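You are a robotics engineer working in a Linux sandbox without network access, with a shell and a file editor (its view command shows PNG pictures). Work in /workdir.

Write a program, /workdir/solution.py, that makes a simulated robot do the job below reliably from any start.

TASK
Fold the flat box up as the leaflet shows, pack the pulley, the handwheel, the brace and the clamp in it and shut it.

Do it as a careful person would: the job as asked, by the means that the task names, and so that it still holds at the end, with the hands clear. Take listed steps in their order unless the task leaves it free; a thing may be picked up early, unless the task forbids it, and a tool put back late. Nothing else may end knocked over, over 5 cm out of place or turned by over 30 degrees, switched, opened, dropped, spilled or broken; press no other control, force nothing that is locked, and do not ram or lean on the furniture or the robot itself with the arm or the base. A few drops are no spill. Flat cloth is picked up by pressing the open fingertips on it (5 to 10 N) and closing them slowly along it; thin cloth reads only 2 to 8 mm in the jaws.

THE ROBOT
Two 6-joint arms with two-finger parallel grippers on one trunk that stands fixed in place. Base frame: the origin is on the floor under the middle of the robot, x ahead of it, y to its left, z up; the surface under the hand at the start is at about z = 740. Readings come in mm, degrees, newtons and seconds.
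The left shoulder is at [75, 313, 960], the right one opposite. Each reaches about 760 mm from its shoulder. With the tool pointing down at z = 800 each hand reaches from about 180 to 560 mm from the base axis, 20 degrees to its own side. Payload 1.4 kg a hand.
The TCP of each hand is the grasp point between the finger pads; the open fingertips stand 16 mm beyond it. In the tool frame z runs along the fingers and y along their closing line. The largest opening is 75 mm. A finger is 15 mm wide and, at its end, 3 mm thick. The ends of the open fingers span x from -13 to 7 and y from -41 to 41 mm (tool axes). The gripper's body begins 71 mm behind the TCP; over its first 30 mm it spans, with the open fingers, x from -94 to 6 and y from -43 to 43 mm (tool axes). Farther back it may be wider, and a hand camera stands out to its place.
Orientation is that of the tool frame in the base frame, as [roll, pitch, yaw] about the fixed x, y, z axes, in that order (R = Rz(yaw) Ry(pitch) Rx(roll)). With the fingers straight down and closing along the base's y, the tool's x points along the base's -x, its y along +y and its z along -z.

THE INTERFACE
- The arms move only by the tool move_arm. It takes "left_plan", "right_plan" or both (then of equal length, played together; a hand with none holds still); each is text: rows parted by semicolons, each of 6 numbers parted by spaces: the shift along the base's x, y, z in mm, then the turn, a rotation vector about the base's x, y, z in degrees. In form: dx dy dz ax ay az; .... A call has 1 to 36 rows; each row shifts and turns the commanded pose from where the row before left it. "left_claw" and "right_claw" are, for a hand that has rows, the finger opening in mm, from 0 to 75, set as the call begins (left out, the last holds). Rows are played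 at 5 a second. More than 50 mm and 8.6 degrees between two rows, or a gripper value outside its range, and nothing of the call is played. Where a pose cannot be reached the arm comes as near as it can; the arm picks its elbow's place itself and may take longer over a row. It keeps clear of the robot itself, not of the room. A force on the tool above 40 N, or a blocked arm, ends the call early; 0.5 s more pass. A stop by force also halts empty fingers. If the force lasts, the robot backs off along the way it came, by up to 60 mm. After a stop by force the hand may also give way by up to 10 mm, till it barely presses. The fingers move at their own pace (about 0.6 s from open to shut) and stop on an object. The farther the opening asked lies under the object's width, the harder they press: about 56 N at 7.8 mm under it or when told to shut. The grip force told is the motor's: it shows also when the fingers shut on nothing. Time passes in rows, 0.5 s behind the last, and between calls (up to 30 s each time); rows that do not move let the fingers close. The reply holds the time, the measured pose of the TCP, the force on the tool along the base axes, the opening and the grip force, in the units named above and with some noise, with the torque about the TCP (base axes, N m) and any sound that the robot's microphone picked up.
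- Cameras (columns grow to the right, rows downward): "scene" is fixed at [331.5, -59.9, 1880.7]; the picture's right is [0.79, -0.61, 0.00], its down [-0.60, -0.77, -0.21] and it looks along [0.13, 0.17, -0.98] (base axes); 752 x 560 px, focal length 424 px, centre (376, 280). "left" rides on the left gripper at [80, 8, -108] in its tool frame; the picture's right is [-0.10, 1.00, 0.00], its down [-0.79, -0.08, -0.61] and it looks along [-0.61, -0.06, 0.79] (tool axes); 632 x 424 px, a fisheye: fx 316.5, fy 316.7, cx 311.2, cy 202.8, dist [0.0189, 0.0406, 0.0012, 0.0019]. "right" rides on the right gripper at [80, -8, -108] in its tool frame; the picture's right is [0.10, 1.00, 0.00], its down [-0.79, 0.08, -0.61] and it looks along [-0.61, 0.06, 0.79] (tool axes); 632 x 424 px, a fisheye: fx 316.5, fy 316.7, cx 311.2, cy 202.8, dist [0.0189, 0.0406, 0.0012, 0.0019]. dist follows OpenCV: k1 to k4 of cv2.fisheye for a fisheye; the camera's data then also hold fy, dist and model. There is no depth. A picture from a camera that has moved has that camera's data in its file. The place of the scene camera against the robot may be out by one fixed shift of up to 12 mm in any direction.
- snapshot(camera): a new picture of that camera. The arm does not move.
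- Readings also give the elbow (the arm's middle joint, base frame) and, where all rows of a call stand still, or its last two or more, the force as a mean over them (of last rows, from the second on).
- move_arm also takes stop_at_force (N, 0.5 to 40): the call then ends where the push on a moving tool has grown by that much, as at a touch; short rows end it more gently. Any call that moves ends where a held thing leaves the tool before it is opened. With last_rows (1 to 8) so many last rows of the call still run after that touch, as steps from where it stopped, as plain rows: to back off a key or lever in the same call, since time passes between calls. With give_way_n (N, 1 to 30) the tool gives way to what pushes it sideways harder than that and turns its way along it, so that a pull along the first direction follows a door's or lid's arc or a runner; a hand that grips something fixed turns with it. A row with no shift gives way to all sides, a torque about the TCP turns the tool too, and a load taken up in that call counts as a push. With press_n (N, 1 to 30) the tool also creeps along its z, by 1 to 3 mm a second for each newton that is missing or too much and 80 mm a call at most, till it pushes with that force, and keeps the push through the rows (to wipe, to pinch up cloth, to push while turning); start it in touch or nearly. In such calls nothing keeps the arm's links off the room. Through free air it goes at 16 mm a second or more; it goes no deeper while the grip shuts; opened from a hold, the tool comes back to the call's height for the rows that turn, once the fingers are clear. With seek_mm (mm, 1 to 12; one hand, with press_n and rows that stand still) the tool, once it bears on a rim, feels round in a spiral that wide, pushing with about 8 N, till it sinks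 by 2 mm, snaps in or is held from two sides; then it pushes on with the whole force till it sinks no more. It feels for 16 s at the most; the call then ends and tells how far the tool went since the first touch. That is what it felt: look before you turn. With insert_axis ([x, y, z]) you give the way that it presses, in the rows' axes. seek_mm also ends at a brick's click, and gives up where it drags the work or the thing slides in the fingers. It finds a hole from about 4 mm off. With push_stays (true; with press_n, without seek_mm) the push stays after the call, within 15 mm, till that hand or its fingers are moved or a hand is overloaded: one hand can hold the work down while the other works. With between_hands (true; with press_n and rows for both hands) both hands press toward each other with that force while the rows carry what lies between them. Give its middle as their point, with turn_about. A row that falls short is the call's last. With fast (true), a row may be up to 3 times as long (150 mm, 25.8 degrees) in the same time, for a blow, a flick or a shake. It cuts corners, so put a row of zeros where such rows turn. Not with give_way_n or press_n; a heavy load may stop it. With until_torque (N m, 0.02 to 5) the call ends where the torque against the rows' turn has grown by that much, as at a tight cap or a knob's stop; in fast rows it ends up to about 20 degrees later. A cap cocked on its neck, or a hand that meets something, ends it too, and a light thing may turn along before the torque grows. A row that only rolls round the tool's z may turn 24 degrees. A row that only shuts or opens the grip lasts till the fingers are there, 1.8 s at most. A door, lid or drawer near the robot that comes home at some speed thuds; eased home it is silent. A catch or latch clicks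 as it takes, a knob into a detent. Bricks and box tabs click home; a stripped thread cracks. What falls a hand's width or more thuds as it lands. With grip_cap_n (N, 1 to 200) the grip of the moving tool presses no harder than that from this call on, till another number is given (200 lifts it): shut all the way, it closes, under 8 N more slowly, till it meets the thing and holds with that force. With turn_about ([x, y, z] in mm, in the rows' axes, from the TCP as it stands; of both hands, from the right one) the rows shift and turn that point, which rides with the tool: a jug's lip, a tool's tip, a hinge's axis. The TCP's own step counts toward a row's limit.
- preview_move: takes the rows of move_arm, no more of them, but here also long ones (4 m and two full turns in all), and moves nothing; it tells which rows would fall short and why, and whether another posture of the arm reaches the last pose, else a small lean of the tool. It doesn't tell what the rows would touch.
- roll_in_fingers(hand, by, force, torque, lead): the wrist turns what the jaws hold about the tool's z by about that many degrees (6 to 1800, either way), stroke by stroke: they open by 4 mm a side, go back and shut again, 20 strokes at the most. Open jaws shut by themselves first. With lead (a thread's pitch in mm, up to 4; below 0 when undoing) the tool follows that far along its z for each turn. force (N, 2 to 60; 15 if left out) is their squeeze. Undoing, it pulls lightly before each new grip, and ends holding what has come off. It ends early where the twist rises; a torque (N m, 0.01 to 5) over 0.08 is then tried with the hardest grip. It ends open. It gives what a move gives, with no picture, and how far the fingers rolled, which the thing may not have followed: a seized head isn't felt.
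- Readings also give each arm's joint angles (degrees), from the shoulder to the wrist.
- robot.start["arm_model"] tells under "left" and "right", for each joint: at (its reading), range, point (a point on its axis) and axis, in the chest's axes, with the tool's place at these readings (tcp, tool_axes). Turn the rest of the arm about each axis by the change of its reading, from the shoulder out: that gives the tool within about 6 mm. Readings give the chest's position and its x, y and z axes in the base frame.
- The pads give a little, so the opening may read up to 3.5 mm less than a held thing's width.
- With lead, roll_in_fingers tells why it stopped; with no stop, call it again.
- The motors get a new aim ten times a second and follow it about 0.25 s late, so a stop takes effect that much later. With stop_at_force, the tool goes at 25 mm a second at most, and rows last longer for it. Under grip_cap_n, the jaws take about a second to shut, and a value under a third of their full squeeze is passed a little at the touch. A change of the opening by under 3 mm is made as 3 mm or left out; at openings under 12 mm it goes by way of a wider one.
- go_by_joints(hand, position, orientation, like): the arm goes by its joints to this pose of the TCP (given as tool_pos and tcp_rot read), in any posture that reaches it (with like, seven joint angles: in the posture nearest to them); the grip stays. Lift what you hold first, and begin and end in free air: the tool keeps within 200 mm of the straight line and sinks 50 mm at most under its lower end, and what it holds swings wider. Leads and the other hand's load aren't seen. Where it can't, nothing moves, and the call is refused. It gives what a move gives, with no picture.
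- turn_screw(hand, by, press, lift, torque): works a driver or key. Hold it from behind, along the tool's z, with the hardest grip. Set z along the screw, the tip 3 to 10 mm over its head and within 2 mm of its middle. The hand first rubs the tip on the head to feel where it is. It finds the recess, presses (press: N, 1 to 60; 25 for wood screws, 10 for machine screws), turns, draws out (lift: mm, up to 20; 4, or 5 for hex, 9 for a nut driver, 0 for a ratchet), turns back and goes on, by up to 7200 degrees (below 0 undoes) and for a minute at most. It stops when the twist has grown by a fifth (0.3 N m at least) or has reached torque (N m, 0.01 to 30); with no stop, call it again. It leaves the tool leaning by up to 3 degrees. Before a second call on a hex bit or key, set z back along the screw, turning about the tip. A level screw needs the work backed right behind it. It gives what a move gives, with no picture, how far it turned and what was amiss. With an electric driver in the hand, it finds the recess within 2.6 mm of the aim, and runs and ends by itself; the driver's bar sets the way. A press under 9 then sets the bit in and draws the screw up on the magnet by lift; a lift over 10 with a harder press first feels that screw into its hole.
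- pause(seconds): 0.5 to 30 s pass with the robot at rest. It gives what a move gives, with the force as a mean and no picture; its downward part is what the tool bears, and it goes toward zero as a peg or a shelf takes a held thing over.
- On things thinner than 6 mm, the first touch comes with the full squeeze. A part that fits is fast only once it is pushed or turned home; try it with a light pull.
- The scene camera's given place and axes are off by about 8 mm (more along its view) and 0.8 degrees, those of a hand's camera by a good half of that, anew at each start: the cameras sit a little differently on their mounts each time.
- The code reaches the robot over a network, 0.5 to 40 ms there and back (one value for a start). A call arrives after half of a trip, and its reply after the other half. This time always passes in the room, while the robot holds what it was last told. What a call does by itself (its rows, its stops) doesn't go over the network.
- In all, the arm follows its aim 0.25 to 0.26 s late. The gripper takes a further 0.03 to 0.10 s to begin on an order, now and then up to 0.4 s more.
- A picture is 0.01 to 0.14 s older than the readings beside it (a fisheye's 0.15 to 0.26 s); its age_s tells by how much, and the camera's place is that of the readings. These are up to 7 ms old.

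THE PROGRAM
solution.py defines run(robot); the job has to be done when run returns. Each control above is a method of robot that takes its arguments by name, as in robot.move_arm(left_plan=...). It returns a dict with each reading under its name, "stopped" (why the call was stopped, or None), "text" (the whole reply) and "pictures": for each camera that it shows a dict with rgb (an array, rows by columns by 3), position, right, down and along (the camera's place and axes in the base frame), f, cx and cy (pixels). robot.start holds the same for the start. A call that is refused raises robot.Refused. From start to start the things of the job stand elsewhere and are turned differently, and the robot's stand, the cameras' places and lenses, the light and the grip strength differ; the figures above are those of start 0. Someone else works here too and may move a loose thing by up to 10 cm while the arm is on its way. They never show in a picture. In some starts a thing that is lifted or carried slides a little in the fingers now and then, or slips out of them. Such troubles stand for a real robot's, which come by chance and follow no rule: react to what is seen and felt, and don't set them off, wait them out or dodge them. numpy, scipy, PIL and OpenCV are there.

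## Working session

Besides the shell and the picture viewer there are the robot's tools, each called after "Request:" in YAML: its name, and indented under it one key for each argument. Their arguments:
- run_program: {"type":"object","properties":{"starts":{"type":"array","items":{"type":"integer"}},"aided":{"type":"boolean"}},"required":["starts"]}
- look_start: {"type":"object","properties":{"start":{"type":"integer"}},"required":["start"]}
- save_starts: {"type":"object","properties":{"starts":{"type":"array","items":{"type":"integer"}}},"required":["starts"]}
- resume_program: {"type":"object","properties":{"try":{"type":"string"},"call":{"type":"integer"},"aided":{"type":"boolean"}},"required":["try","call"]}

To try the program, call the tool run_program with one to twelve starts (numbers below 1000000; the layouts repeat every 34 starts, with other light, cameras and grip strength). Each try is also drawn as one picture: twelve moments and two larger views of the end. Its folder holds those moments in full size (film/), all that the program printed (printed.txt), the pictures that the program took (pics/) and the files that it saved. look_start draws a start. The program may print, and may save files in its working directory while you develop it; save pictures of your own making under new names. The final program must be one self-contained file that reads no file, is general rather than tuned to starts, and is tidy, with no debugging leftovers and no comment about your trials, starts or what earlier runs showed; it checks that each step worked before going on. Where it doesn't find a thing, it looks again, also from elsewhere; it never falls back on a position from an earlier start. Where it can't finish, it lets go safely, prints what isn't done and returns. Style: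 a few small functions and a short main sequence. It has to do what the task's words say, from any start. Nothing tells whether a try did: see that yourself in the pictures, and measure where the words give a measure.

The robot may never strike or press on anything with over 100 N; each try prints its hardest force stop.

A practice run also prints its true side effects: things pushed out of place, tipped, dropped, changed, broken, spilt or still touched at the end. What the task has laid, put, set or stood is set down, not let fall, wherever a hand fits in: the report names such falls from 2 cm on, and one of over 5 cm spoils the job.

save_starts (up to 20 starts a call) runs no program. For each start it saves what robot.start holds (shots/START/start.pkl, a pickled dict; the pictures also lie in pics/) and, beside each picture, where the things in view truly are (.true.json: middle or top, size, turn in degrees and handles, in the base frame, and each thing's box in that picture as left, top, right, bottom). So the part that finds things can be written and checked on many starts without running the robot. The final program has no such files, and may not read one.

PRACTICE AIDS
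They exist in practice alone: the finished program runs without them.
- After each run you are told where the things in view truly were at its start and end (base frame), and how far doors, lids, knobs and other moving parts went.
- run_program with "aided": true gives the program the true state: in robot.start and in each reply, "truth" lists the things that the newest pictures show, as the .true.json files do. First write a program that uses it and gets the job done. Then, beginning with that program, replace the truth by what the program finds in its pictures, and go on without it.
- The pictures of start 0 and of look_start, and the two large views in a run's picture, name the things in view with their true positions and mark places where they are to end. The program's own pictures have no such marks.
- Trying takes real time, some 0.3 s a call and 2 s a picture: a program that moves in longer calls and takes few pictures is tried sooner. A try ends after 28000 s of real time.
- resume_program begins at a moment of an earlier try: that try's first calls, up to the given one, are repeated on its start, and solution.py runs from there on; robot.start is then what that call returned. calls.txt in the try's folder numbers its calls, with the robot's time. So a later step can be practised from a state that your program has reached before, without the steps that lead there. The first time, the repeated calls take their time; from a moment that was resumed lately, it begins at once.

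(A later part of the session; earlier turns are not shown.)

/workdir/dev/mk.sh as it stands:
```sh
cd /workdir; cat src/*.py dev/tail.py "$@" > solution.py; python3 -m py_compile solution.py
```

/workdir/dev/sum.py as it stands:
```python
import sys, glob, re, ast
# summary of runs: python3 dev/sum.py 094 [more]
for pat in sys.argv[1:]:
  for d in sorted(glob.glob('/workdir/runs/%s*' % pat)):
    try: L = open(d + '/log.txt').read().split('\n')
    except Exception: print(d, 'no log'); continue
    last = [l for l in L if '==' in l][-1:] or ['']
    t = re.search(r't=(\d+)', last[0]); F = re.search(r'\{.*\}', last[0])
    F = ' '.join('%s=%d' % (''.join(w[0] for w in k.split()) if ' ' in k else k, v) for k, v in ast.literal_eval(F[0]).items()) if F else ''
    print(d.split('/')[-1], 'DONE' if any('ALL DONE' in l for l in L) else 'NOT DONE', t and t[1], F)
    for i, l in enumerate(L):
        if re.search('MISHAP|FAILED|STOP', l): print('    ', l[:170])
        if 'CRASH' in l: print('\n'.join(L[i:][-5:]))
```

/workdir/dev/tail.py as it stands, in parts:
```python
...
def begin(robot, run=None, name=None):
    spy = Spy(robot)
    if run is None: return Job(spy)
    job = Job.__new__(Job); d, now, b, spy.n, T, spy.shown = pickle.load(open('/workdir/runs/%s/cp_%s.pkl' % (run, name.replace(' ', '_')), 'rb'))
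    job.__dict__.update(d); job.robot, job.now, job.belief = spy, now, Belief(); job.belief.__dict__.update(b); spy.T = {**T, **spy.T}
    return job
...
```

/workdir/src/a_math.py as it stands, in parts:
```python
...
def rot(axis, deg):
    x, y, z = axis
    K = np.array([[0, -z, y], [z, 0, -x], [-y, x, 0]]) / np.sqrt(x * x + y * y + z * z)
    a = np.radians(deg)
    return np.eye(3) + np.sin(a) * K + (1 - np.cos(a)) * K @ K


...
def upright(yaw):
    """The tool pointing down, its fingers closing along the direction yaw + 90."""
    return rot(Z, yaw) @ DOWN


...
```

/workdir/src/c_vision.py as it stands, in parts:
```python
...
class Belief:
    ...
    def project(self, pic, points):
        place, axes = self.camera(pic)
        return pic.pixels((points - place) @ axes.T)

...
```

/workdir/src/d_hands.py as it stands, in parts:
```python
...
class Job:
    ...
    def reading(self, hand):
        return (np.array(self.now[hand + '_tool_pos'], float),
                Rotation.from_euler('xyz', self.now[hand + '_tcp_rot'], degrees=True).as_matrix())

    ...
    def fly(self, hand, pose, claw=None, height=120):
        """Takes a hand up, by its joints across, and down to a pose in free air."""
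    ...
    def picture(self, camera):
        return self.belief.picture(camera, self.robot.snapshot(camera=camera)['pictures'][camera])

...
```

Request:
run_program:
  starts: [1,2,3,4]
  aided: true

```text
start 1: the program ran to its end; ended at 1615 s after 638 calls; force stops 1, the hardest at 40 N; side effects: none; picture: runs/094_start1/film.png
truly, at the start (base frame, mm): flat box middle [436.0, -255.0, 741.0], turned -149.0 degrees; pulley middle [416.0, 106.0, 753.0], turned -110.0 degrees; flat box inside top [437.0, -256.0, 743.0], turned -149.0 degrees; handwheel middle [389.0, 33.0, 753.0], turned -100.0 degrees; brace middle [489.0, 79.0, 753.0], turned -118.0 degrees; clamp middle [462.0, 6.0, 753.0], turned -85.0 degrees; flat box front wall middle [381.0, -162.0, 741.0], turned to -0.0 degrees (shut 90.0, open 0.0); flat box wall top middle [367.0, -138.0, 741.0], turned to -0.0 degrees (shut 90.0, open 0.0); flat box inner wall middle [353.0, -115.0, 741.0], turned to 0.0 degrees (shut 90.0, open 0.0); flat box right front ear middle [276.0, -222.0, 741.0], turned to -0.0 degrees (shut 90.0, open 0.0); order tray middle [439.0, 56.0, 745.0], turned -110.0 degrees; flat box left front ear middle [483.0, -99.0, 741.0], turned to -0.0 degrees (shut 90.0, open 0.0); flat box right side middle [333.0, -317.0, 741.0], turned to 0.0 degrees (shut 90.0, open 0.0); flat box left side middle [540.0, -193.0, 741.0], turned to 0.0 degrees (shut 90.0, open 0.0); flat box back wall middle [492.0, -348.0, 741.0], turned to -0.0 degrees (shut 90.0, open 0.0); flat box right back ear middle [388.0, -409.0, 741.0], turned to 0.0 degrees (shut 90.0, open 0.0)
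truly, at the end (base frame, mm): flat box middle [363.0, -122.0, 741.0], turned 178.0 degrees; pulley middle [401.0, -160.0, 752.0], turned -171.0 degrees; flat box inside top [363.0, -124.0, 743.0], turned 178.0 degrees; handwheel middle [323.0, -155.0, 752.0], turned -152.0 degrees; brace middle [321.0, -107.0, 752.0], turned 178.0 degrees; clamp middle [407.0, -101.0, 752.0], turned -92.0 degrees; flat box right back ear middle [290.0, -201.0, 766.0], turned to 89.4 degrees (shut 90.0, open 0.0); flat box back wall middle [359.0, -208.0, 766.0], turned to 87.1 degrees (shut 90.0, open 0.0); flat box right lid wing middle [270.0, -122.0, 776.0], turned to 87.6 degrees (shut 90.0, open 0.0); flat box lid middle [362.0, -130.0, 795.0], turned to 89.2 degrees (shut 90.0, open 0.0); flat box right side middle [266.0, -119.0, 766.0], turned to 89.2 degrees (shut 90.0, open 0.0); fan carrier middle [636.0, 439.0, 764.0], turned 0.0 degrees; folded teal t-shirt middle [461.0, -841.0, 771.0], turned -89.0 degrees; folded teal t-shirt middle [469.0, -837.0, 750.0], turned -91.0 degrees
truly, parts that move: flat box front wall turns from 90 (shut) to 0 (open) degrees: -0 at the start, -0.2 to 90.7 on the way, 89.4 at the end; flat box wall top turns from 90 (shut) to 0 (open) degrees: -0 at the start, -0.3 to 96 on the way, 89.3 at the end; flat box inner wall turns from 90 (shut) to 0 (open) degrees: 0 at the start, -1.5 to 111.1 on the way, 89.8 at the end; flat box right front ear turns from 90 (shut) to 0 (open) degrees: -0 at the start, -5.2 to 145.6 on the way, 89.6 at the end; flat box left front ear turns from 90 (shut) to 0 (open) degrees: -0 at the start, -3.9 to 145.4 on the way, 89.6 at the end; flat box right side turns from 90 (shut) to 0 (open) degrees: 0 at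 the start, 0 to 137 on the way, 89.2 at the end; flat box left side turns from 90 (shut) to 0 (open) degrees: 0 at the start, 0 to 136.4 on the way, 89.2 at the end; flat box back wall turns from 90 (shut) to 0 (open) degrees: -0 at the start, -1.4 to 90.5 on the way, 87.1 at the end
calibrate left: the box is not as expected
crease near wing: the near wing does not stay up
crease near wing: the right hand has met something

start 2: the program ran to its end; ended at 803 s after 316 calls; force stops 0; side effects: none; picture: runs/094_start2/film.png
truly, at the start (base frame, mm): flat box middle [381.0, -256.0, 741.0], turned -140.0 degrees; pulley middle [374.0, 225.0, 753.0], turned 180.0 degrees; flat box inside top [382.0, -257.0, 743.0], turned -140.0 degrees; handwheel middle [296.0, 225.0, 753.0], turned -170.0 degrees; brace middle [374.0, 147.0, 753.0], turned 172.0 degrees; clamp middle [296.0, 147.0, 753.0], turned -155.0 degrees; flat box wall top middle [293.0, -152.0, 741.0], turned to -0.0 degrees (shut 90.0, open 0.0); flat box inner wall middle [276.0, -131.0, 741.0], turned to -0.0 degrees (shut 90.0, open 0.0); flat box front wall middle [311.0, -173.0, 741.0], turned to -0.0 degrees (shut 90.0, open 0.0); order tray middle [335.0, 186.0, 745.0], turned 180.0 degrees; flat box left front ear middle [402.0, -94.0, 741.0], turned to -0.0 degrees (shut 90.0, open 0.0); flat box right front ear middle [218.0, -249.0, 741.0], turned to -0.0 degrees (shut 90.0, open 0.0); flat box left side middle [473.0, -178.0, 741.0], turned to 0.0 degrees (shut 90.0, open 0.0); flat box right side middle [288.0, -333.0, 741.0], turned to 0.0 degrees (shut 90.0, open 0.0); flat box back wall middle [450.0, -339.0, 741.0], turned to -0.0 degrees (shut 90.0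, open 0.0); flat box left back ear middle [542.0, -261.0, 741.0], turned to 0.0 degrees (shut 90.0, open 0.0)
truly, at the end (base frame, mm): flat box middle [430.0, -224.0, 742.0], turned 178.0 degrees; pulley middle [374.0, 225.0, 753.0], turned 180.0 degrees; flat box inside top [430.0, -225.0, 743.0], turned 178.0 degrees; handwheel middle [296.0, 225.0, 753.0], turned -170.0 degrees; brace middle [374.0, 147.0, 753.0], turned 172.0 degrees; clamp middle [296.0, 147.0, 753.0], turned -155.0 degrees; flat box right lid wing middle [314.0, -435.0, 746.0], turned to 15.1 degrees (shut 90.0, open 0.0); flat box right back ear middle [327.0, -328.0, 765.0], turned to -0.7 degrees (shut 90.0, open 0.0); flat box lid flap middle [421.0, -525.0, 758.0], turned to 56.3 degrees (shut 90.0, open 0.0); flat box lid middle [424.0, -435.0, 741.0], turned to -0.0 degrees (shut 90.0, open 0.0); flat box back wall middle [427.0, -332.0, 741.0], turned to 0.0 degrees (shut 90.0, open 0.0); fan carrier middle [536.0, 489.0, 764.0], turned 0.0 degrees; flat box right side middle [330.0, -221.0, 765.0], turned to 81.2 degrees (shut 90.0, open 0.0); flat box left lid wing middle [514.0, -441.0, 760.0], turned to 96.0 degrees (shut 90.0, open 0.0); folded teal t-shirt middle [361.0, -791.0, 771.0], turned -89.0 degrees; folded teal t-shirt middle [370.0, -787.0, 750.0], turned -91.0 degrees
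truly, parts that move: flat box wall top turns from 90 (shut) to 0 (open) degrees: -0 at the start, -0.1 to 0.1 on the way, -0.1 at the end; flat box inner wall turns from 90 (shut) to 0 (open) degrees: -0 at the start, -0 to 0.2 on the way, 0 at the end; flat box front wall turns from 90 (shut) to 0 (open) degrees: -0 at the start, -0.1 to 0.2 on the way, 0 at the end; flat box left front ear turns from 90 (shut) to 0 (open) degrees: -0 at the start, -2.5 to 1.2 on the way, 1.1 at the end; flat box right front ear turns from 90 (shut) to 0 (open) degrees: -0 at the start, -6.5 to -0 on the way, -0.8 at the end; flat box left side turns from 90 (shut) to 0 (open) degrees: 0 at the start, -0.1 to 135.7 on the way, 73.5 at the end; flat box right side turns from 90 (shut) to 0 (open) degrees: 0 at the start, 0 to 137.6 on the way, 81.2 at the end; flat box back wall turns from 90 (shut) to 0 (open) degrees: -0 at the start, -0.1 to 2.5 on the way, 0 at the end
crease near wing: the box is not as expected
fold ear far front ear: the box is not as expected
fold ear far front ear: the box is not as expected
fold ear far front ear: the box is not as expected
fold ear far front ear: the box is not as expected

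start 3: the program ran to its end; ended at 1636 s after 651 calls; force stops 1, the hardest at 40 N; side effects: none; picture: runs/094_start3/film.png
truly, at the start (base frame, mm): flat box middle [305.0, -141.0, 741.0], turned 159.0 degrees; pulley middle [373.0, 259.0, 753.0], turned 163.0 degrees; flat box inside top [304.0, -143.0, 743.0], turned 159.0 degrees; handwheel middle [298.0, 282.0, 753.0], turned 173.0 degrees; brace middle [350.0, 184.0, 753.0], turned 155.0 degrees; clamp middle [275.0, 207.0, 753.0], turned -172.0 degrees; flat box front wall middle [343.0, -40.0, 741.0], turned to -0.0 degrees (shut 90.0, open 0.0); order tray middle [324.0, 233.0, 745.0], turned 163.0 degrees; flat box wall top middle [352.0, -14.0, 741.0], turned to -0.0 degrees (shut 90.0, open 0.0); flat box inner wall middle [362.0, 11.0, 741.0], turned to -0.0 degrees (shut 90.0, open 0.0); flat box right front ear middle [230.0, 4.0, 741.0], turned to -0.0 degrees (shut 90.0, open 0.0); flat box right side middle [192.0, -98.0, 741.0], turned to 0.0 degrees (shut 90.0, open 0.0); flat box left front ear middle [456.0, -81.0, 741.0], turned to -0.0 degrees (shut 90.0, open 0.0); flat box left side middle [417.0, -183.0, 741.0], turned to 0.0 degrees (shut 90.0, open 0.0); flat box back wall middle [266.0, -242.0, 741.0], turned to -0.0 degrees (shut 90.0, open 0.0); flat box right back ear middle [154.0, -199.0, 741.0], turned to 0.0 degrees (shut 90.0, open 0.0)
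truly, at the end (base frame, mm): flat box middle [360.0, -68.0, 741.0], turned -180.0 degrees; pulley middle [401.0, -92.0, 752.0], turned 84.0 degrees; flat box inside top [360.0, -69.0, 743.0], turned -180.0 degrees; handwheel middle [319.0, -95.0, 752.0], turned 89.0 degrees; brace middle [316.0, -31.0, 752.0], turned 90.0 degrees; clamp middle [402.0, -39.0, 752.0], turned 89.0 degrees; folded teal t-shirt middle [354.0, -662.0, 771.0], turned -94.0 degrees; folded teal t-shirt middle [365.0, -659.0, 750.0], turned -95.0 degrees; order tray middle [324.0, 233.0, 745.0], turned 163.0 degrees; fan carrier middle [536.0, 639.0, 764.0], turned 0.0 degrees; flat box right back ear middle [290.0, -148.0, 766.0], turned to 91.7 degrees (shut 90.0, open 0.0); flat box back wall middle [360.0, -153.0, 766.0], turned to 87.9 degrees (shut 90.0, open 0.0)
truly, parts that move: flat box front wall turns from 90 (shut) to 0 (open) degrees: -0 at the start, -1.2 to 90.7 on the way, 89.4 at the end; flat box wall top turns from 90 (shut) to 0 (open) degrees: -0 at the start, -0.4 to 96.9 on the way, 84.1 at the end; flat box inner wall turns from 90 (shut) to 0 (open) degrees: -0 at the start, -0 to 111 on the way, 95 at the end; flat box right front ear turns from 90 (shut) to 0 (open) degrees: -0 at the start, -2.4 to 145.8 on the way, 89.6 at the end; flat box right side turns from 90 (shut) to 0 (open) degrees: 0 at the start, 0 to 135.6 on the way, 89 at the end; flat box left front ear turns from 90 (shut) to 0 (open) degrees: -0 at the start, -2.2 to 138 on the way, 89.6 at the end; flat box left side turns from 90 (shut) to 0 (open) degrees: 0 at the start, 0 to 135.5 on the way, 89.2 at the end; flat box back wall turns from 90 (shut) to 0 (open) degrees: -0 at the start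, -1.4 to 90.5 on the way, 87.9 at the end
crease near wing: the box is not as expected
raise front: the left hand has met something

start 4: the program ran to its end; ended at 1810 s after 671 calls; force stops 1, the hardest at 40 N; side effects: none; picture: runs/094_start4/film.png
truly, at the start (base frame, mm): flat box middle [480.0, -304.0, 742.0], turned -19.0 degrees; pulley middle [301.0, 204.0, 753.0], turned -88.0 degrees; flat box inside top [481.0, -303.0, 744.0], turned -19.0 degrees; handwheel middle [303.0, 127.0, 753.0], turned -78.0 degrees; brace middle [379.0, 207.0, 753.0], turned -96.0 degrees; clamp middle [381.0, 129.0, 753.0], turned -63.0 degrees; flat box left back ear middle [401.0, -164.0, 742.0], turned to -0.0 degrees (shut 90.0, open 0.0); flat box left side middle [366.0, -266.0, 742.0], turned to 0.1 degrees (shut 90.0, open 0.0); order tray middle [341.0, 167.0, 745.0], turned -88.0 degrees; flat box left lid wing middle [444.0, -66.0, 742.0], turned to 0.0 degrees (shut 90.0, open 0.0); flat box back wall middle [515.0, -202.0, 742.0], turned to -0.1 degrees (shut 90.0, open 0.0); flat box left front ear middle [331.0, -370.0, 742.0], turned to 0.0 degrees (shut 90.0, open 0.0); flat box lid middle [548.0, -104.0, 742.0], turned to -0.0 degrees (shut 90.0, open 0.0); flat box front wall middle [445.0, -407.0, 742.0], turned to -0.0 degrees (shut 90.0, open 0.0); flat box wall top middle [436.0, -433.0, 742.0], turned to -0.0 degrees (shut 90.0, open 0.0); flat box lid flap middle [580.0, -11.0, 742.0], turned to -0.0 degrees (shut 90.0, open 0.0)
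truly, at the end (base frame, mm): flat box middle [431.0, -197.0, 741.0], turned -179.0 degrees; pulley middle [301.0, 204.0, 753.0], turned -88.0 degrees; flat box inside top [431.0, -199.0, 743.0], turned -179.0 degrees; handwheel middle [303.0, 127.0, 753.0], turned -78.0 degrees; brace middle [379.0, 207.0, 753.0], turned -96.0 degrees; clamp middle [381.0, 129.0, 753.0], turned -63.0 degrees; flat box right lid wing middle [343.0, -412.0, 760.0], turned to 93.8 degrees (shut 90.0, open 0.0); flat box lid flap middle [435.0, -499.0, 757.0], turned to 53.8 degrees (shut 90.0, open 0.0); flat box lid middle [434.0, -408.0, 742.0], turned to -0.1 degrees (shut 90.0, open 0.0); flat box right back ear middle [358.0, -286.0, 769.0], turned to 74.6 degrees (shut 90.0, open 0.0); flat box back wall middle [432.0, -305.0, 742.0], turned to 0.1 degrees (shut 90.0, open 0.0); flat box left lid wing middle [526.0, -410.0, 760.0], turned to 89.6 degrees (shut 90.0, open 0.0); flat box right side middle [331.0, -198.0, 765.0], turned to 82.0 degrees (shut 90.0, open 0.0); fan carrier middle [586.0, 489.0, 764.0], turned 0.0 degrees; folded teal t-shirt middle [411.0, -791.0, 771.0], turned -89.0 degrees; folded teal t-shirt middle [419.0, -787.0, 750.0], turned -91.0 degrees
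truly, parts that move: flat box left back ear turns from 90 (shut) to 0 (open) degrees: -0 at the start, -2.2 to 151.7 on the way, 89.6 at the end; flat box left side turns from 90 (shut) to 0 (open) degrees: 0.1 at the start, -0.2 to 135.5 on the way, 79.4 at the end; flat box left lid wing turns from 90 (shut) to 0 (open) degrees: 0 at the start, 0 to 166.2 on the way, 89.6 at the end; flat box back wall turns from 90 (shut) to 0 (open) degrees: -0.1 at the start, -1.4 to 1.7 on the way, 0.1 at the end; flat box left front ear turns from 90 (shut) to 0 (open) degrees: 0 at the start, -2.2 to 145.2 on the way, 84.8 at the end; flat box lid turns from 90 (shut) to 0 (open) degrees: -0 at the start, -0.3 to 1.2 on the way, -0.1 at the end; flat box front wall turns from 90 (shut) to 0 (open) degrees: -0 at the start, -1.9 to 16.3 on the way, 5.4 at the end; flat box wall top turns from 90 (shut) to 0 (open) degrees: -0 at the start, -0.4 to 57.3 on the way, 30.9 at the end
raise front: the front wall does not stay up
raise front: the left hand has met something
raise front: the front wall does not stay up
raise front: the front wall does not stay up
```

```bash
cd /workdir; python3 dev/sum.py 094
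```

```text
094_start1 DONE 1615 front=89 rim=89 inner=90 back=87 lid=89 flap=90 ns=89 fs=89 nw=88 fw=97 nfe=90 ffe=90 nbe=89 fbe=89
     42 MISHAP calibrate left the box is not as expected  [ 387.2 -280.2 -177.9]
     306 MISHAP crease near wing the near wing does not stay up  [ 436.7 -297.7 -165.3]
     335 push_over STOP stopped in row 4 (left hand): the force on the tool passed its limit a 
     335 MISHAP crease near wing the right hand has met something  [ 412.6 -274.2 -175.6]
     516 roll_front STOP stopped in row 1 (left hand): the held thing left the tool; the comman 
     631 shut STOP  ['left hand out of reach, approached as far as the arm can: row 2 (row 2: joint 4 at its end (1 is at the should']
     634 shut STOP  ['left hand out of reach, approached as far as the arm can: row 1 (row 1: joint 4 at its end (1 is at the should']
094_start2 NOT DONE 784 flap=56 ns=81 fs=74 nw=15 fw=96
     216 MISHAP crease near wing the box is not as expected  [ 404.7 -199.  -167.5]
     272 fold_ear STOP  ['right hand out of reach, approached as far as the arm can: row 21 (row 21: joint 4 at its end (1 is at the sho']
     273 fold_ear STOP  ['right hand out of reach, approached as far as the arm can: row 3 (row 3: joint 4 at its end (1 is at the shoul']
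     274 MISHAP fold ear far front ear the box is not as expected  [ 416.4 -205.2 -179.7]
     275 withdraw STOP  ['right hand out of reach, approached as far as the arm can: row 5 (row 5: joint 4 at its end (1 is at the shoul']
     283 fold_ear STOP  ['right hand out of reach, approached as far as the arm can: row 21 (row 21: joint 4 at its end (1 is at the sho']
     284 fold_ear STOP  ['right hand out of reach, approached as far as the arm can: row 5 (row 5: joint 4 at its end (1 is at the shoul']
     285 MISHAP fold ear far front ear the box is not as expected  [ 420.6 -211.   179.5]
     286 withdraw STOP  ['right hand out of reach, approached as far as the arm can: row 5 (row 5: joint 4 at its end (1 is at the shoul']
     289 withdraw STOP  ['right hand out of reach, approached as far as the arm can: row 2 (row 2: joint 4 at its end (1 is at the shoul']
     296 fold_ear STOP  ['right hand out of reach, approached as far as the arm can: row 21 (row 21: joint 4 at its end (1 is at the sho']
     297 fold_ear STOP  ['right hand out of reach, approached as far as the arm can: row 3 (row 3: joint 4 at its end (1 is at the shoul']
     298 MISHAP fold ear far front ear the box is not as expected  [ 421.4 -214.2  179.7]
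     299 withdraw STOP  ['right hand out of reach, approached as far as the arm can: row 5 (row 5: joint 4 at its end (1 is at the shoul']
     302 withdraw STOP  ['right hand out of reach, approached as far as the arm can: row 4 (row 4: joint 4 at its end (1 is at the shoul']
     309 fold_ear STOP  ['right hand out of reach, approached as far as the arm can: row 21 (row 21: joint 4 at its end (1 is at the sho']
     310 fold_ear STOP  ['right hand out of reach, approached as far as the arm can: row 3 (row 3: joint 4 at its end (1 is at the shoul']
     311 MISHAP fold ear far front ear the box is not as expected  [ 426.3 -220.   178.8]
     311 FAILED the box is not as expected
     312 withdraw STOP  ['right hand out of reach, approached as far as the arm can: row 5 (row 5: joint 4 at its end (1 is at the shoul']
     315 withdraw STOP  ['right hand out of reach, approached as far as the arm can: row 4 (row 4: joint 4 at its end (1 is at the shoul']
094_start3 DONE 1636 front=89 rim=84 inner=95 back=88 lid=86 flap=92 ns=89 fs=89 nw=-7 fw=98 nfe=90 ffe=90 nbe=92 fbe=90
     4 calibrate STOP  ["right hand out of reach, approached as far as the arm can: row 11 (row 11: the arm would meet the robot's body"]
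     307 MISHAP crease near wing the box is not as expected  [ 402.8 -194.4 -160.3]
     402 fold_ear STOP  ['right hand out of reach, approached as far as the arm can: row 21 (row 21: joint 4 at its end (1 is at the sho']
     409 fold_ear STOP  ['right hand out of reach, approached as far as the arm can: row 4 (row 4: joint 4 at its end (1 is at the shoul']
     473 raise_front STOP stopped in row 3 (left hand): the force on the tool passed its limit a 
     473 MISHAP raise front the left hand has met something  [ 403.1 -206.9  177.2]
     589 find_part STOP  ["left hand out of reach, approached as far as the arm can: row 16 (row 16: the arm would meet the robot's body;"]
     615 find_part STOP  ["left hand out of reach, approached as far as the arm can: row 14 (row 14: the arm would meet the robot's body;"]
     619 pack STOP  ["left hand out of reach, approached as far as the arm can: row 6 (row 6: the arm would meet the robot's body; s"]
094_start4 NOT DONE 1810 front=5 rim=31 flap=54 ns=82 fs=79 nw=94 fw=90 nfe=67 ffe=85 nbe=75 fbe=90
     405 fold_ear STOP  ['right hand out of reach, approached as far as the arm can: row 20 (row 20: joint 4 at its end (1 is at the sho']
     412 fold_ear STOP  ['right hand out of reach, approached as far as the arm can: row 4 (row 4: joint 4 at its end (1 is at the shoul']
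     433 fold_ear STOP  ['right hand out of reach, approached as far as the arm can: row 8 (row 8: the arm would meet the other arm; sho']
     520 MISHAP raise front the front wall does not stay up  [ 426. -230.  178.]
     557 raise_front STOP stopped in row 7 (left hand): the force on the tool passed its limit a 
     557 MISHAP raise front the left hand has met something  [ 418.1 -200.7  179. ]
     616 MISHAP raise front the front wall does not stay up  [ 422. -197. -180.]
     671 MISHAP raise front the front wall does not stay up  [ 431. -197. -179.]
     671 FAILED the front wall does not stay up
```

```bash
cd /workdir; awk '$1>=183 && $1<=222' runs/094_start2/moves.txt | cut -c1-190; awk '$1>=268 && $1<=276' runs/094_start2/moves.txt | cut -c1-260
```

```text
183 bite r [100 206   7] F [ -9  -3 -22] w 56.5 g 9   {'near wing': 16}
184 bite r [ 97 207   8] F [ -8  -1 -22] w 49.8 g 0   {'near wing': 1}
185 bite r [ 91 207  10] F [ -7   0 -20] w 41.5 g 0   
186 let_go r [117 205  19] F [ 1 -1  2] w 75.0 g 0   
187 bite r [103 206   1] F [  4  -8 -27] w 74.5 g 0   
188 bite r [104 206   1] F [ -4  -6 -25] w 62.5 g 7   
189 bite r [101 207   4] F [ -5  -5 -21] w 58.2 g 12   {'near wing': 7}
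190 bite r [100 206   7] F [ -8  -4 -25] w 57.5 g 14   {'near wing': 17}
191 bite r [ 99 207   9] F [ -8  -3 -21] w 56.8 g 11   {'near wing': 23}
192 bite r [ 94 207  10] F [ -6  -1 -20] w 48.0 g 0   {'near wing': 7}
193 let_go r [117 205  19] F [ 3 -2  2] w 75.0 g 0   
194 bite r [104 206   1] F [  3  -5 -27] w 74.5 g 0   
195 bite r [105 206   1] F [ -4  -7 -27] w 64.2 g 6   
196 bite r [101 207   4] F [ -8  -1 -20] w 58.0 g 3   {'near wing': 10}
197 bite r [100 207   7] F [ -8  -4 -24] w 57.2 g 11   {'near wing': 16}
198 bite r [ 99 207   9] F [ -9  -3 -24] w 56.5 g 13   {'near wing': 23}
199 bite r [ 97 207  12] F [ -7  -2 -21] w 54.5 g 10   {'near wing': 32}
200 let_go r [116 205  19] F [ 2 -2  0] w 74.5 g 0   {'near wing': 10}
201 push_over r [107 205   9] F [-2  1 -2] w 59.5 g 0   
202 push_over r [ 97 207  11] F [-5  0  0] w 60.0 g 2   
203 push_over r [ 90 209  21] F [-6 -1  2] w 60.0 g 3   {'near wing': 21}
203 push 40 8 felt 50 g 2.6  [ 411.2 -204.2 -177.9]
204 push_over r [ 77 209  29] F [-9 -1  0] w 60.2 g 4   {'back': 2, 'lid': 3, 'near wing': 30}
204 push 78 6.8 felt 72 g 3.5  [ 414.6 -203.2 -175.6]
205 push_over r [ 66 211  27] F [-9 -3 -2] w 60.5 g 4   
205 push 100 7.5 felt 89 g 4.3  [ 416.8 -200.8 -173.5]
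206 push_over r [ 51 216  22] F [-8 -4 -1] w 60.5 g 4   {'near wing': 32}
206 push 117 8.8 felt 116 g 3.5  [ 413.4 -196.6 -168.8]
207 push_over r [ 52 217  11] F [-9 -3 -2] w 60.2 g 3   {'back': 0, 'lid': 0, 'near wing': 22}
207 push 144 8.8 felt 133 g 3.3  [ 412.6 -196.2 -168. ]
208 push_over r [ 52 218   6] F [-8 -2 -5] w 60.5 g 4   {'near wing': 16}
208 push 155 10.2 felt 147 g 4.1  [ 412.  -196.  -167.5]
209 push_over r [ 52 218   6] F [-6 -4 -4] w 60.5 g 4   
209 push 155 11.0 felt 148 g 3.8  [ 412.  -196.  -167.5]
210 push_over r [ 51 218   6] F [-6 -5 -4] w 60.5 g 5   
210 push 155 11.8 felt 152 g 4.6  [ 411.8 -195.6 -167.2]
212 push_over r [ 77 204  89] F [0 1 2] w 59.5 g 0   
213 unpin l [10 45 83] F [ 4 -6  1] w 75.0 g 0   
214 unpin l [ 152 -708  185] F [2 2 0] w 75.0 g 0   
215 measure_fold r [-17 113 130] F [-2  0 -1] w 0.0 g 38   
216 look right 0.30/None [ 424.  -340.   188.2] err [  19.3 -141.    -4.4] {'near wing': (115, 15)}
216 MISHAP crease near wing the box is not as expected  [ 404.7 -199.  -167.5]
217 withdraw r [  1 -22 198] F [0 0 2] w 20.0 g 0   
218 withdraw r [199 128 185] F [ 0  0 -1] w 20.0 g 0   
219 choose hold_wall r [-30, 1] 6
220 hold_wall r [107  51  79] F [-1  0 -2] w 60.0 g 0   
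221 look right 0.88/0.5 [ 400.8 -204.   192.1] err [-3.8 -5.  -0.5] {'near wing': (115, 15)}
222 hold_wall r [97 51 17] F [-1  0 -1] w 60.0 g 0   
268 fold_ear r [163 290 183] F [ 1 -2  0] w 75.0 g 0   
268 choose pin l [0, 0] 55
269 pin l [  60 -180   57] F [-2  1 -2] w 50.0 g 0   
270 look left 0.75/0.5 [ 410.5 -206.1  179.9] err [-4.3 -5.9 -0.9] {'near wing': (119, 15)}
271 pin l [  59 -167    4] F [ -3   6 -24] w 50.0 g 0   
272 fold_ear r [-164 -142   75] F [-5 -2  2] w 60.0 g 0  ['right hand out of reach, approached as far as the arm can: row 21 (row 21: joint 4 at its end (1 is at the sho'] 
273 fold_ear r [-127 -128   69] F [6 3 3] w 60.0 g 0  ['right hand out of reach, approached as far as the arm can: row 3 (row 3: joint 4 at its end (1 is at the shoul'] 
274 look right 0.25/None [ 388.  -212.   173.9] err [-28.4  -6.8  -6.4] {'near wing': (119, 15)}
274 MISHAP fold ear far front ear the box is not as expected  [ 416.4 -205.2 -179.7]
275 withdraw r [-130 -148   81] F [-1  0  3] w 75.0 g 0  ['right hand out of reach, approached as far as the arm can: row 5 (row 5: joint 4 at its end (1 is at the shoul'] 
276 withdraw l [  58 -200   60] F [ 1 -1  2] w 70.0 g 0   
```

```bash
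cd /workdir; for s in 1 2 3 4; do echo start $s; awk '/== crease near side/{f=1} /== crease near wing/{f=0} f' runs/094_start$s/moves.txt | grep -E "choose|pin l|push |level|truly|let_go" | grep -v unpin | sed -e 's/w [0-9.]* g [0-9]*//' -e "s/'near wing'/nw/" | cut -c1-110 | head -36; done
```

```text
start 1
184 choose crease r [12, 20, -18, -1] 29
185 choose pin l [80, 24] 11
186 pin l [  5 -22  62] F [-1  2 -1]    
188 pin l [  1 -17 -10] F [ -1  -2 -25]    
193 level 2.7
201 let_go r [115 204  21] F [1 0 1]    {nw: 9}
208 let_go r [116 204  21] F [ 2 -3  2]    {nw: 14}
215 let_go r [116 204  20] F [ 3 -3  0]    {nw: 18}
218 push 40 8 felt 63 g 1.7  [ 411.  -291.8 -176.7]
219 push 91 6.8 felt 85 g 2.8  [ 417.1 -290.9 -174.2]
220 push 113 7.4 felt 116 g 2.6  [ 417.9 -290.9 -174. ]
221 push 144 7.1 felt 140 g 2.0  [ 418. -291. -174.]
222 push 155 7.5 felt 156 g 1.8  [ 418. -291. -174.]
230 near wing 49 truly 46.7
231 choose pin l [100, 12] 14
232 pin l [  0 -43  61] F [ 1  0 -1]    
234 pin l [  2 -40 -10] F [  0   1 -26]    
239 level 2.6
243 push 77 8 felt 93 g 1.5  [ 420.  -293.6 -173.2]
244 push 121 6.8 felt 121 g 2.2  [ 422.6 -294.1 -172.2]
245 push 149 6.8 felt 134 g 2.5  [ 422.6 -294.1 -172.2]
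246 push 155 8.4 felt 139 g 2.2  [ 422.6 -294.1 -172.2]
247 push 155 10.2 felt 152 g 2.0  [ 424.5 -294.  -171.2]
255 near wing 54 truly 51.7
256 choose pin l [100, 12] 7
257 pin l [  1 -42  59] F [ 0 -1 -1]    
259 pin l [  2 -38  -9] F [  0  -1 -25]    
264 level 2.5
268 push 82 8 felt 99 g 1.5  [ 427.1 -296.2 -170.2]
269 push 127 6.8 felt 122 g 2.0  [ 428.9 -296.1 -169.2]
270 push 150 7.4 felt 129 g 1.9  [ 428.9 -296.1 -169.2]
271 push 155 9.4 felt 143 g 2.0  [ 429.8 -296.4 -169. ]
272 push 155 10.7 felt 149 g 3.0  [ 430.4 -296.1 -168.7]
273 push 155 11.4 felt 153 g 2.4  [ 431.3 -296.  -168.1]
281 near wing 57 truly 54.2
282 choose pin l [120, 0] 15
start 2
170 choose crease r [12, 20, -18, -1] 42
171 choose pin l [0, 24] 8
172 pin l [ 6 57 60] F [ 0 -1 -1]    
174 pin l [ 3 62 -7] F [ -2   2 -24]    
178 level 1.9
186 let_go r [117 205  19] F [ 1 -1  2]    
193 let_go r [117 205  19] F [ 3 -2  2]    
200 let_go r [116 205  19] F [ 2 -2  0]    {nw: 10}
203 push 40 8 felt 50 g 2.6  [ 411.2 -204.2 -177.9]
204 push 78 6.8 felt 72 g 3.5  [ 414.6 -203.2 -175.6]
205 push 100 7.5 felt 89 g 4.3  [ 416.8 -200.8 -173.5]
206 push 117 8.8 felt 116 g 3.5  [ 413.4 -196.6 -168.8]
207 push 144 8.8 felt 133 g 3.3  [ 412.6 -196.2 -168. ]
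208 push 155 10.2 felt 147 g 4.1  [ 412.  -196.  -167.5]
209 push 155 11.0 felt 148 g 3.8  [ 412.  -196.  -167.5]
210 push 155 11.8 felt 152 g 4.6  [ 411.8 -195.6 -167.2]
219 choose hold_wall r [-30, 1] 6
229 choose crease r [12, 20, -18, -1] 42
start 3
186 choose crease r [12, 20, -18, -1] 38
187 choose pin l [0, 12] 10
188 pin l [ 1 56 58] F [ 0 -1 -1]    
190 pin l [ 1 61 -6] F [ -1   1 -25]    
193 level 3.3
201 let_go r [115 207  20] F [ 3 -2  3]    
208 let_go r [117 207  21] F [1 0 2]    
215 let_go r [119 207  22] F [2 0 2]    
221 near wing -2 truly 0.6
222 choose pin l [0, 24] 12
223 pin l [ 3 57 61] F [ 1 -1  0]    
225 pin l [ 2 61 -6] F [  1  -1 -25]    
230 level 3.2
238 let_go r [116 206  20] F [1 0 1]    
245 let_go r [116 206  20] F [ 2 -2  2]    
252 let_go r [117 206  21] F [ 3 -1  2]    
255 push 40 8 felt 50 g 2.6  [ 408.8 -200.6 -178.6]
256 push 78 6.9 felt 73 g 3.1  [ 412.4 -199.2 -176.2]
257 push 101 7.5 felt 117 g 0.2  [ 411.8 -195.8 -172.9]
264 near wing 0 truly 3.5
265 choose pin l [0, 24] 7
266 pin l [ 9 58 60] F [ 0  0 -1]    
268 pin l [ 3 63 -8] F [ -2   2 -25]    
272 level 2.7
280 let_go r [114 205  18] F [ 1 -1  2]    
287 let_go r [112 204  19] F [0 0 0]    
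294 let_go r [111 204  19] F [ 2 -1  2]    
297 push 40 8 felt 55 g 2.7  [ 410.4 -198.2 -171.4]
298 push 83 6.8 felt 81 g 3.6  [ 414.6 -196.4 -168.5]
299 push 109 7.1 felt 97 g 3.2  [ 414.4 -193.2 -165.1]
300 push 125 8.4 felt 135 g 3.1  [ 410.  -190.8 -160.6]
301 push 155 7.3 felt 159 g 3.0  [ 409.2 -190.6 -160.3]
310 choose hold_wall r [-30, -1] 31
320 choose crease r [12, 20, -18, -1] 38
start 4
294 choose crease r [12, 20, -18, -1] 37
295 choose pin l [0, 24] 9
296 pin l [ 6 59 60] F [ 1 -1  0]    
298 pin l [  5  64 -10] F [  0  -1 -25]    
301 level 3.3
309 let_go r [117 206  21] F [ 1 -1  2]    
316 let_go r [116 206  20] F [ 2 -1  3]    
323 let_go r [117 205  21] F [ 2 -1  2]    {nw: 14}
326 push 40 8 felt 53 g 3.3  [ 414.2 -211.6 -179.2]
327 push 81 6.8 felt 78 g 3.0  [ 416.6 -211.  -177.6]
328 push 106 7.2 felt 110 g 1.7  [ 416.6 -210.8 -177.5]
329 push 138 6.7 felt 125 g 2.4  [ 416.6 -210.8 -177.5]
330 push 153 8.1 felt 138 g 2.0  [ 416.6 -210.8 -177.5]
331 push 155 9.8 felt 145 g 3.2  [ 416.8 -210.8 -177.3]
332 push 155 10.9 felt 150 g 2.8  [ 417.  -210.8 -177.3]
333 push 155 11.5 felt 154 g 2.9  [ 417.2 -210.8 -177.3]
341 near wing 55 truly 52.1
342 choose pin l [20, 12] 15
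343 pin l [ 4 36 61] F [ 0 -1 -2]    
345 pin l [ 3 43 -8] F [ -1   2 -24]    
349 level 3.2
353 push 83 8 felt 91 g 2.6  [ 417.4 -214.  -177. ]
354 push 119 7.1 felt 115 g 2.7  [ 418.  -214.  -176.5]
355 push 143 7.5 felt 140 g 1.5  [ 418.  -214.  -176.5]
356 push 155 7.9 felt 154 g 0.9  [ 418.  -214.  -176.5]
362 near wing 97 truly 94.5
```

```bash
cd /workdir; awk '$1>=191 && $1<=215' runs/094_start3/moves.txt | cut -c1-120; for s in 1 2 3 4; do grep -E "truly" runs/094_start$s/log.txt | tr '\n' ';'; echo; done
```

```text
191 crease r [106 208  32] F [ 0 -1 -1] w 75.0 g 0   
192 look right 0.74/0.5 [ 407.5 -197.   179.4] err [ 3.1  1.2 -0.3] 
193 feel r [103 211   9] F [ 0 -1 -8] w 74.9 g 0   
193 level 3.3
194 crease r [106 207  23] F [ 2 -1  2] w 75.0 g 0   
195 bite r [100 209   3] F [  2  -5 -28] w 74.6 g 0   
196 bite r [103 210   2] F [ -4  -6 -26] w 57.9 g 7   
197 bite r [102 211   5] F [-11  -2 -20] w 55.5 g 12   {'near wing': 8}
198 bite r [ 97 211   7] F [ -7  -3 -20] w 45.2 g 0   {'near wing': 0}
199 bite r [ 93 210   8] F [ -8  -3 -22] w 39.2 g 0   
200 bite r [ 88 210   9] F [ -8  -2 -21] w 31.2 g 0   
201 let_go r [115 207  20] F [ 3 -2  3] w 74.7 g 0   
202 bite r [100 209   3] F [  4  -6 -24] w 74.2 g 0   
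203 bite r [103 209   2] F [ -6  -5 -24] w 56.8 g 6   
204 bite r [103 210   5] F [-10   0 -18] w 54.5 g 12   {'near wing': 8}
205 bite r [ 97 210   7] F [ -7   0 -19] w 43.7 g 0   {'near wing': 0}
206 bite r [ 92 210   8] F [ -9   0 -18] w 35.8 g 0   
207 bite r [ 87 210   8] F [ -6  -1 -19] w 26.1 g 0   
208 let_go r [117 207  21] F [1 0 2] w 74.6 g 0   
209 bite r [101 209   3] F [  4  -2 -25] w 74.1 g 0   
210 bite r [104 209   2] F [ -3  -4 -27] w 55.5 g 6   
211 bite r [103 210   5] F [-10  -1 -19] w 53.6 g 13   {'near wing': 8}
212 bite r [103 210   8] F [-10  -1 -19] w 53.0 g 11   {'near wing': 15}
213 bite r [ 99 210   9] F [ -8   0 -18] w 46.3 g 0   {'near wing': 0}
214 bite r [ 94 210  10] F [ -8  -1 -20] w 38.6 g 0   
215 let_go r [119 207  22] F [2 0 2] w 74.6 g 0   
97 far side 81 truly 80.9;140 far wing 100 truly 98.2;184 near side 81 truly 81.2;230 near wing 49 truly 46.7;255 near wing 54 truly 51.7;281 near wing 57 truly 54.2;306 near wing 57 truly 54.6;359 near wing 96 truly 93.1;398 flap 52 truly 56.0;
82 far side 81 truly 80.3;125 far wing 98 truly 96.4;170 near side 82 truly 81.5;267 flap 54 truly 56.4;
62 far side 81 truly 80.2;98 far wing -2 truly 0.6;141 far wing 101 truly 99.7;186 near side 81 truly 80.3;221 near wing -2 truly 0.6;264 near wing 0 truly 3.5;356 flap 8 truly 9.3;397 flap 56 truly 59.9;
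114 far side 81 truly 80.2;150 far wing -3 truly 0.2;187 far wing -3 truly 0.3;231 far wing 84 truly 82.7;250 far wing 92 truly 90.5;294 near side 82 truly 81.5;341 near wing 55 truly 52.1;362 near wing 97 truly 94.5;400 flap 51 truly 54.4;
```

```bash
cd /workdir; grep -h "choose fold_ear" runs/094_start*/moves.txt | tr '\n' ';'; echo; grep -E "^272 " runs/094_start2/calls.txt | cut -c1-300; awk '$1>=455 && $1<=490' runs/094_start4/moves.txt | cut -c1-150
```

```text
398 choose fold_ear r [0, 0, 90] 9;412 choose fold_ear r [0, 0, -90] 41;436 choose fold_ear r [0, 0, -90] 16;450 choose fold_ear r [0, 0, 90] 37;267 choose fold_ear r [0, 0, 90] 1;279 choose fold_ear r [0, 0, 90] -6;291 choose fold_ear r [0, 0, 90] -6;304 choose fold_ear r [0, 0, 90] -13;397 choose fold_ear r [0, 0, 90] -11;411 choose fold_ear r [0, 0, -90] 39;425 choose fold_ear r [0, 0, -90] 7;439 choose fold_ear r [0, 0, 90] 35;400 choose fold_ear r [0, 0, 90] -9;424 choose fold_ear r [0, 0, -90] 36;438 choose fold_ear r [0, 0, -90] 9;452 choose fold_ear r [0, 0, 90] 35;
272 671.6 s move_arm
455 look left 0.91/0.5 [ 416.4 -218.4  178.9] err [-3.2 -0.5  0. ] {'near front ear': (82, 67)}
456 pin l [   1 -101    5] F [ -4   4 -23] w 50.0 g 0   
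457 fold_ear r [110 123  76] F [ 2 -1  1] w 60.2 g 0   
458 look right 0.78/0.5 [ 416.6 -219.7  179. ] err [-4.2  1.5  0.5] {'near front ear': (82, 67)}
459 fold_ear r [101 124  30] F [-2  1 -1] w 60.2 g 0   
460 fold_ear r [100 123  30] F [ 2 -2  0] w 2.0 g 50   {'near side': 83, 'near back ear': 1}
461 fold_ear r [81 42 32] F [ 2 -1  0] w 2.0 g 51   {'near back ear': 154}
461 near back ear top  [ 420.8 -221.4  178.6]
463 fold_ear r [58 79 35] F [-2  0  0] w 2.0 g 51   {'near back ear': 95}
464 fold_ear r [65 79 91] F [0 0 2] w 30.3 g 0   {'near back ear': 92}
465 unpin l [   0 -125   82] F [ 5 -4  1] w 50.0 g 0   
466 unpin l [ 182 -705  189] F [3 3 0] w 50.0 g 0   
466 == fold ear near back ear t=1186 [ 420.2 -223.8  178.6] {'flap': 54, 'near side': 82, 'far side': 80, 'near wing': 94, 'far wing': 90, 'near front
466 choose hold_wall r [-30, 1] 24
467 hold_wall r [109  51  80] F [ 0  0 -1] w 60.2 g 0   
468 look right 0.91/0.5 [ 417.  -221.3  178.8] err [-3.2  2.5  0.3] {'near front ear': (81, 67)}
469 hold_wall r [98 51 18] F [-2  1 -1] w 60.2 g 0   
470 hold_wall r [97 51 17] F [ 0  0 -1] w 2.0 g 51   {'near side': 90}
471 raise_front l [  -2 -209   71] F [ 1 -1 -1] w 0.0 g 40   
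472 look left 0.93/0.5 [ 418.2 -225.1  178.6] err [-2.7 -1.2  0.1] {'near side': (82, 90), 'near front ear': (81, 67)}
473 raise_front l [  -1 -205   29] F [-3  1 -3] w 0.0 g 39   {'near side': 80}
473 raise_front r [97 50 52] F [ 2 -1  2] w 2.0 g 51   {'near side': 80}
474 raise_front l [  -4 -164    3] F [-4  8 -5] w 0.0 g 40   {'front': 2, 'near side': 82}
475 raise_front r [102  57  15] F [ -1  -7 -27] w 2.0 g 51   {'front': 4, 'rim': 5, 'inner': 4, 'near side': 91}
476 raise_front l [ -13 -113   21] F [ 0 18  0] w 0.0 g 39   {'front': 9, 'rim': 52, 'inner': 6, 'near side': 89}
476 sweep  [ 424.  -243.4  173.2]
478 raise_front l [  -2 -208   70] F [ 3 -1  2] w 0.0 g 40   {'front': 0, 'rim': 31, 'inner': 1, 'near side': 91}
479 let_wall_go r [98 54 17] F [ 0 -3 -4] w 2.0 g 51   
480 let_wall_go r [97 50 96] F [0 0 2] w 40.1 g 0   {'near side': 82}
481 let_wall_go r [165 284 182] F [-2  3  2] w 40.1 g 0   
482 raise_front l [ 102 -103  131] F [ 0 -1 -1] w 0.0 g 39   
483 look left 0.81/0.5 [ 419.  -233.   177.9] err [-2.  -1.   0.9] {'front': (14, 0), 'rim': (-1, 31), 'near front ear': (81, 67)}
484 raise_front l [ 198 -720  192] F [-1 -1  1] w 0.0 g 39   
484 choose hold_wall r [-30, 1] 22
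485 hold_wall r [109  51  79] F [ 0  0 -1] w 60.2 g 0   
486 look right 0.94/0.5 [ 418.6 -232.3  177.7] err [-2.  -0.3  0.7] {'front': (14, 0), 'rim': (1, 31), 'near front ear': (81, 67)}
487 hold_wall r [97 51 17] F [-2  0 -2] w 60.2 g 0   {'near back ear': 89}
488 hold_wall r [97 50 17] F [-2  0  0] w 2.0 g 51   {'near side': 90}
489 raise_front l [   1 -208   69] F [-1  0 -1] w 0.0 g 39   
490 look left 0.93/0.5 [ 418.6 -232.6  177.7] err [-2.5 -0.6  0.5] {'front': (14, 0), 'rim': (1, 31), 'near side': (82, 90), 'near front ear': (81, 67
```

```bash
cd /workdir; ls runs/093_start0/pics | head -20; ls runs/094_start4/pics | grep -E "^(45[0-9]|47[0-9])" | grep png
```

```text
501_left.json
501_left.png
503_left.json
503_left.png
511_left.json
511_left.png
526_right.json
526_right.png
450_right.png
452_right.png
455_left.png
459_right.png
478_right.png
```

```bash
cd /workdir; cat > dev/f7.py <<'E'
def run(robot):
    job = begin(robot)
    job.fly('right', (np.array([380, -130, 960.0]), rot(X, 52) @ upright(90) @ rot(Y, 0)), 75)
    for yaw, w in ((0, 4), (90, 4)):
        job.fly('left', (np.array([380, 90, 900.0]), upright(yaw)), w)
        pic = job.picture('right'); im = np.ascontiguousarray(cv2.resize(pic.data['rgb'][..., ::-1], None, fx=3, fy=3, interpolation=cv2.INTER_CUBIC))
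        p, R = job.reading('left')
        for z in range(16, -150, -20):
            for a in range(-100, 101, 20):
                u, v = job.belief.project(pic, p + R @ ([a, 0, z] if yaw == 0 else [0, a, z]))
                cv2.circle(im, (int(3 * u + 1), int(3 * v + 1)), 2, (0, 0, 255) if a else (0, 255, 0), -1)
        cv2.imwrite('g%d.png' % yaw, im)
E
sh dev/mk.sh dev/f7.py
```

```text
(no output)
```

Request:
run_program:
  starts: [0]
  aided: true

```text
start 0: the program ran to its end; ended at 13 s after 5 calls; force stops 0; side effects: none; picture: runs/095_start0/film.png
truly, at the start (base frame, mm): flat box middle [519.0, -166.0, 741.0], turned 138.0 degrees; pulley middle [596.0, 177.0, 753.0], turned 166.0 degrees; flat box inside top [518.0, -167.0, 743.0], turned 138.0 degrees; handwheel middle [520.0, 195.0, 753.0], turned 176.0 degrees; brace middle [578.0, 101.0, 753.0], turned 158.0 degrees; clamp middle [502.0, 119.0, 753.0], turned -169.0 degrees; flat box right back ear middle [357.0, -164.0, 741.0], turned to 0.0 degrees (shut 90.0, open 0.0); flat box right side middle [430.0, -84.0, 741.0], turned to 0.0 degrees (shut 90.0, open 0.0); flat box right lid wing middle [293.0, -250.0, 741.0], turned to 0.0 degrees (shut 90.0, open 0.0); flat box back wall middle [446.0, -246.0, 741.0], turned to -0.0 degrees (shut 90.0, open 0.0); flat box lid middle [377.0, -322.0, 741.0], turned to 0.0 degrees (shut 90.0, open 0.0); flat box right front ear middle [504.0, -3.0, 741.0], turned to -0.0 degrees (shut 90.0, open 0.0); flat box lid flap middle [310.0, -395.0, 741.0], turned to 0.0 degrees (shut 90.0, open 0.0); flat box front wall middle [592.0, -86.0, 741.0], turned to -0.0 degrees (shut 90.0, open 0.0); flat box left back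 ear middle [535.0, -327.0, 741.0], turned to 0.0 degrees (shut 90.0, open 0.0); flat box wall top middle [611.0, -66.0, 741.0], turned to 0.0 degrees (shut 90.0, open 0.0)
truly, at the end (base frame, mm): flat box middle [519.0, -166.0, 741.0], turned 138.0 degrees; pulley middle [596.0, 177.0, 753.0], turned 166.0 degrees; flat box inside top [518.0, -167.0, 743.0], turned 138.0 degrees; handwheel middle [520.0, 195.0, 753.0], turned 176.0 degrees; brace middle [578.0, 101.0, 753.0], turned 158.0 degrees; clamp middle [502.0, 119.0, 753.0], turned -169.0 degrees; flat box right back ear middle [357.0, -164.0, 741.0], turned to 0.0 degrees (shut 90.0, open 0.0); flat box right front ear middle [504.0, -3.0, 741.0], turned to -0.0 degrees (shut 90.0, open 0.0); flat box right side middle [430.0, -84.0, 741.0], turned to 0.0 degrees (shut 90.0, open 0.0); order tray middle [549.0, 148.0, 745.0], turned 166.0 degrees; flat box back wall middle [446.0, -246.0, 741.0], turned to -0.0 degrees (shut 90.0, open 0.0); flat box right lid wing middle [293.0, -250.0, 741.0], turned to 0.0 degrees (shut 90.0, open 0.0); flat box lid middle [377.0, -322.0, 741.0], turned to 0.0 degrees (shut 90.0, open 0.0); flat box front wall middle [592.0, -86.0, 741.0], turned to -0.0 degrees (shut 90.0, open 0.0); flat box wall top middle [611.0, -66.0, 741.0], turned to 0.0 degrees (shut 90.0, open 0.0); flat box inner wall middle [629.0, -46.0, 741.0], turned to 0.0 degrees (shut 90.0, open 0.0)
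truly, parts that move: flat box right back ear turns from 90 (shut) to 0 (open) degrees: 0 at the start, 0 to 0 on the way, 0 at the end; flat box right side turns from 90 (shut) to 0 (open) degrees: 0 at the start, 0 to 0 on the way, 0 at the end; flat box right lid wing turns from 90 (shut) to 0 (open) degrees: 0 at the start, 0 to 0 on the way, 0 at the end; flat box back wall turns from 90 (shut) to 0 (open) degrees: -0 at the start, -0 to -0 on the way, -0 at the end; flat box lid turns from 90 (shut) to 0 (open) degrees: 0 at the start, 0 to 0 on the way, 0 at the end; flat box right front ear turns from 90 (shut) to 0 (open) degrees: -0 at the start, -0 to -0 on the way, -0 at the end; flat box lid flap turns from 90 (shut) to 0 (open) degrees: 0 at the start, 0 to 0 on the way, 0 at the end; flat box front wall turns from 90 (shut) to 0 (open) degrees: -0 at the start, -0 to -0 on the way, -0 at the end
```

```bash
cd /workdir; d=$(ls -d runs/095*); python3 - <<E
import cv2, numpy as np
ims=[cv2.imread('$d/g%d.png'%k)[100:800, 560:1360] for k in (0,90)]
im=np.hstack(ims); im=np.clip(im.astype(float)*1.5,0,255).astype(np.uint8); cv2.imwrite('view/g.jpg', im)
E
```

```text
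(no output)
```

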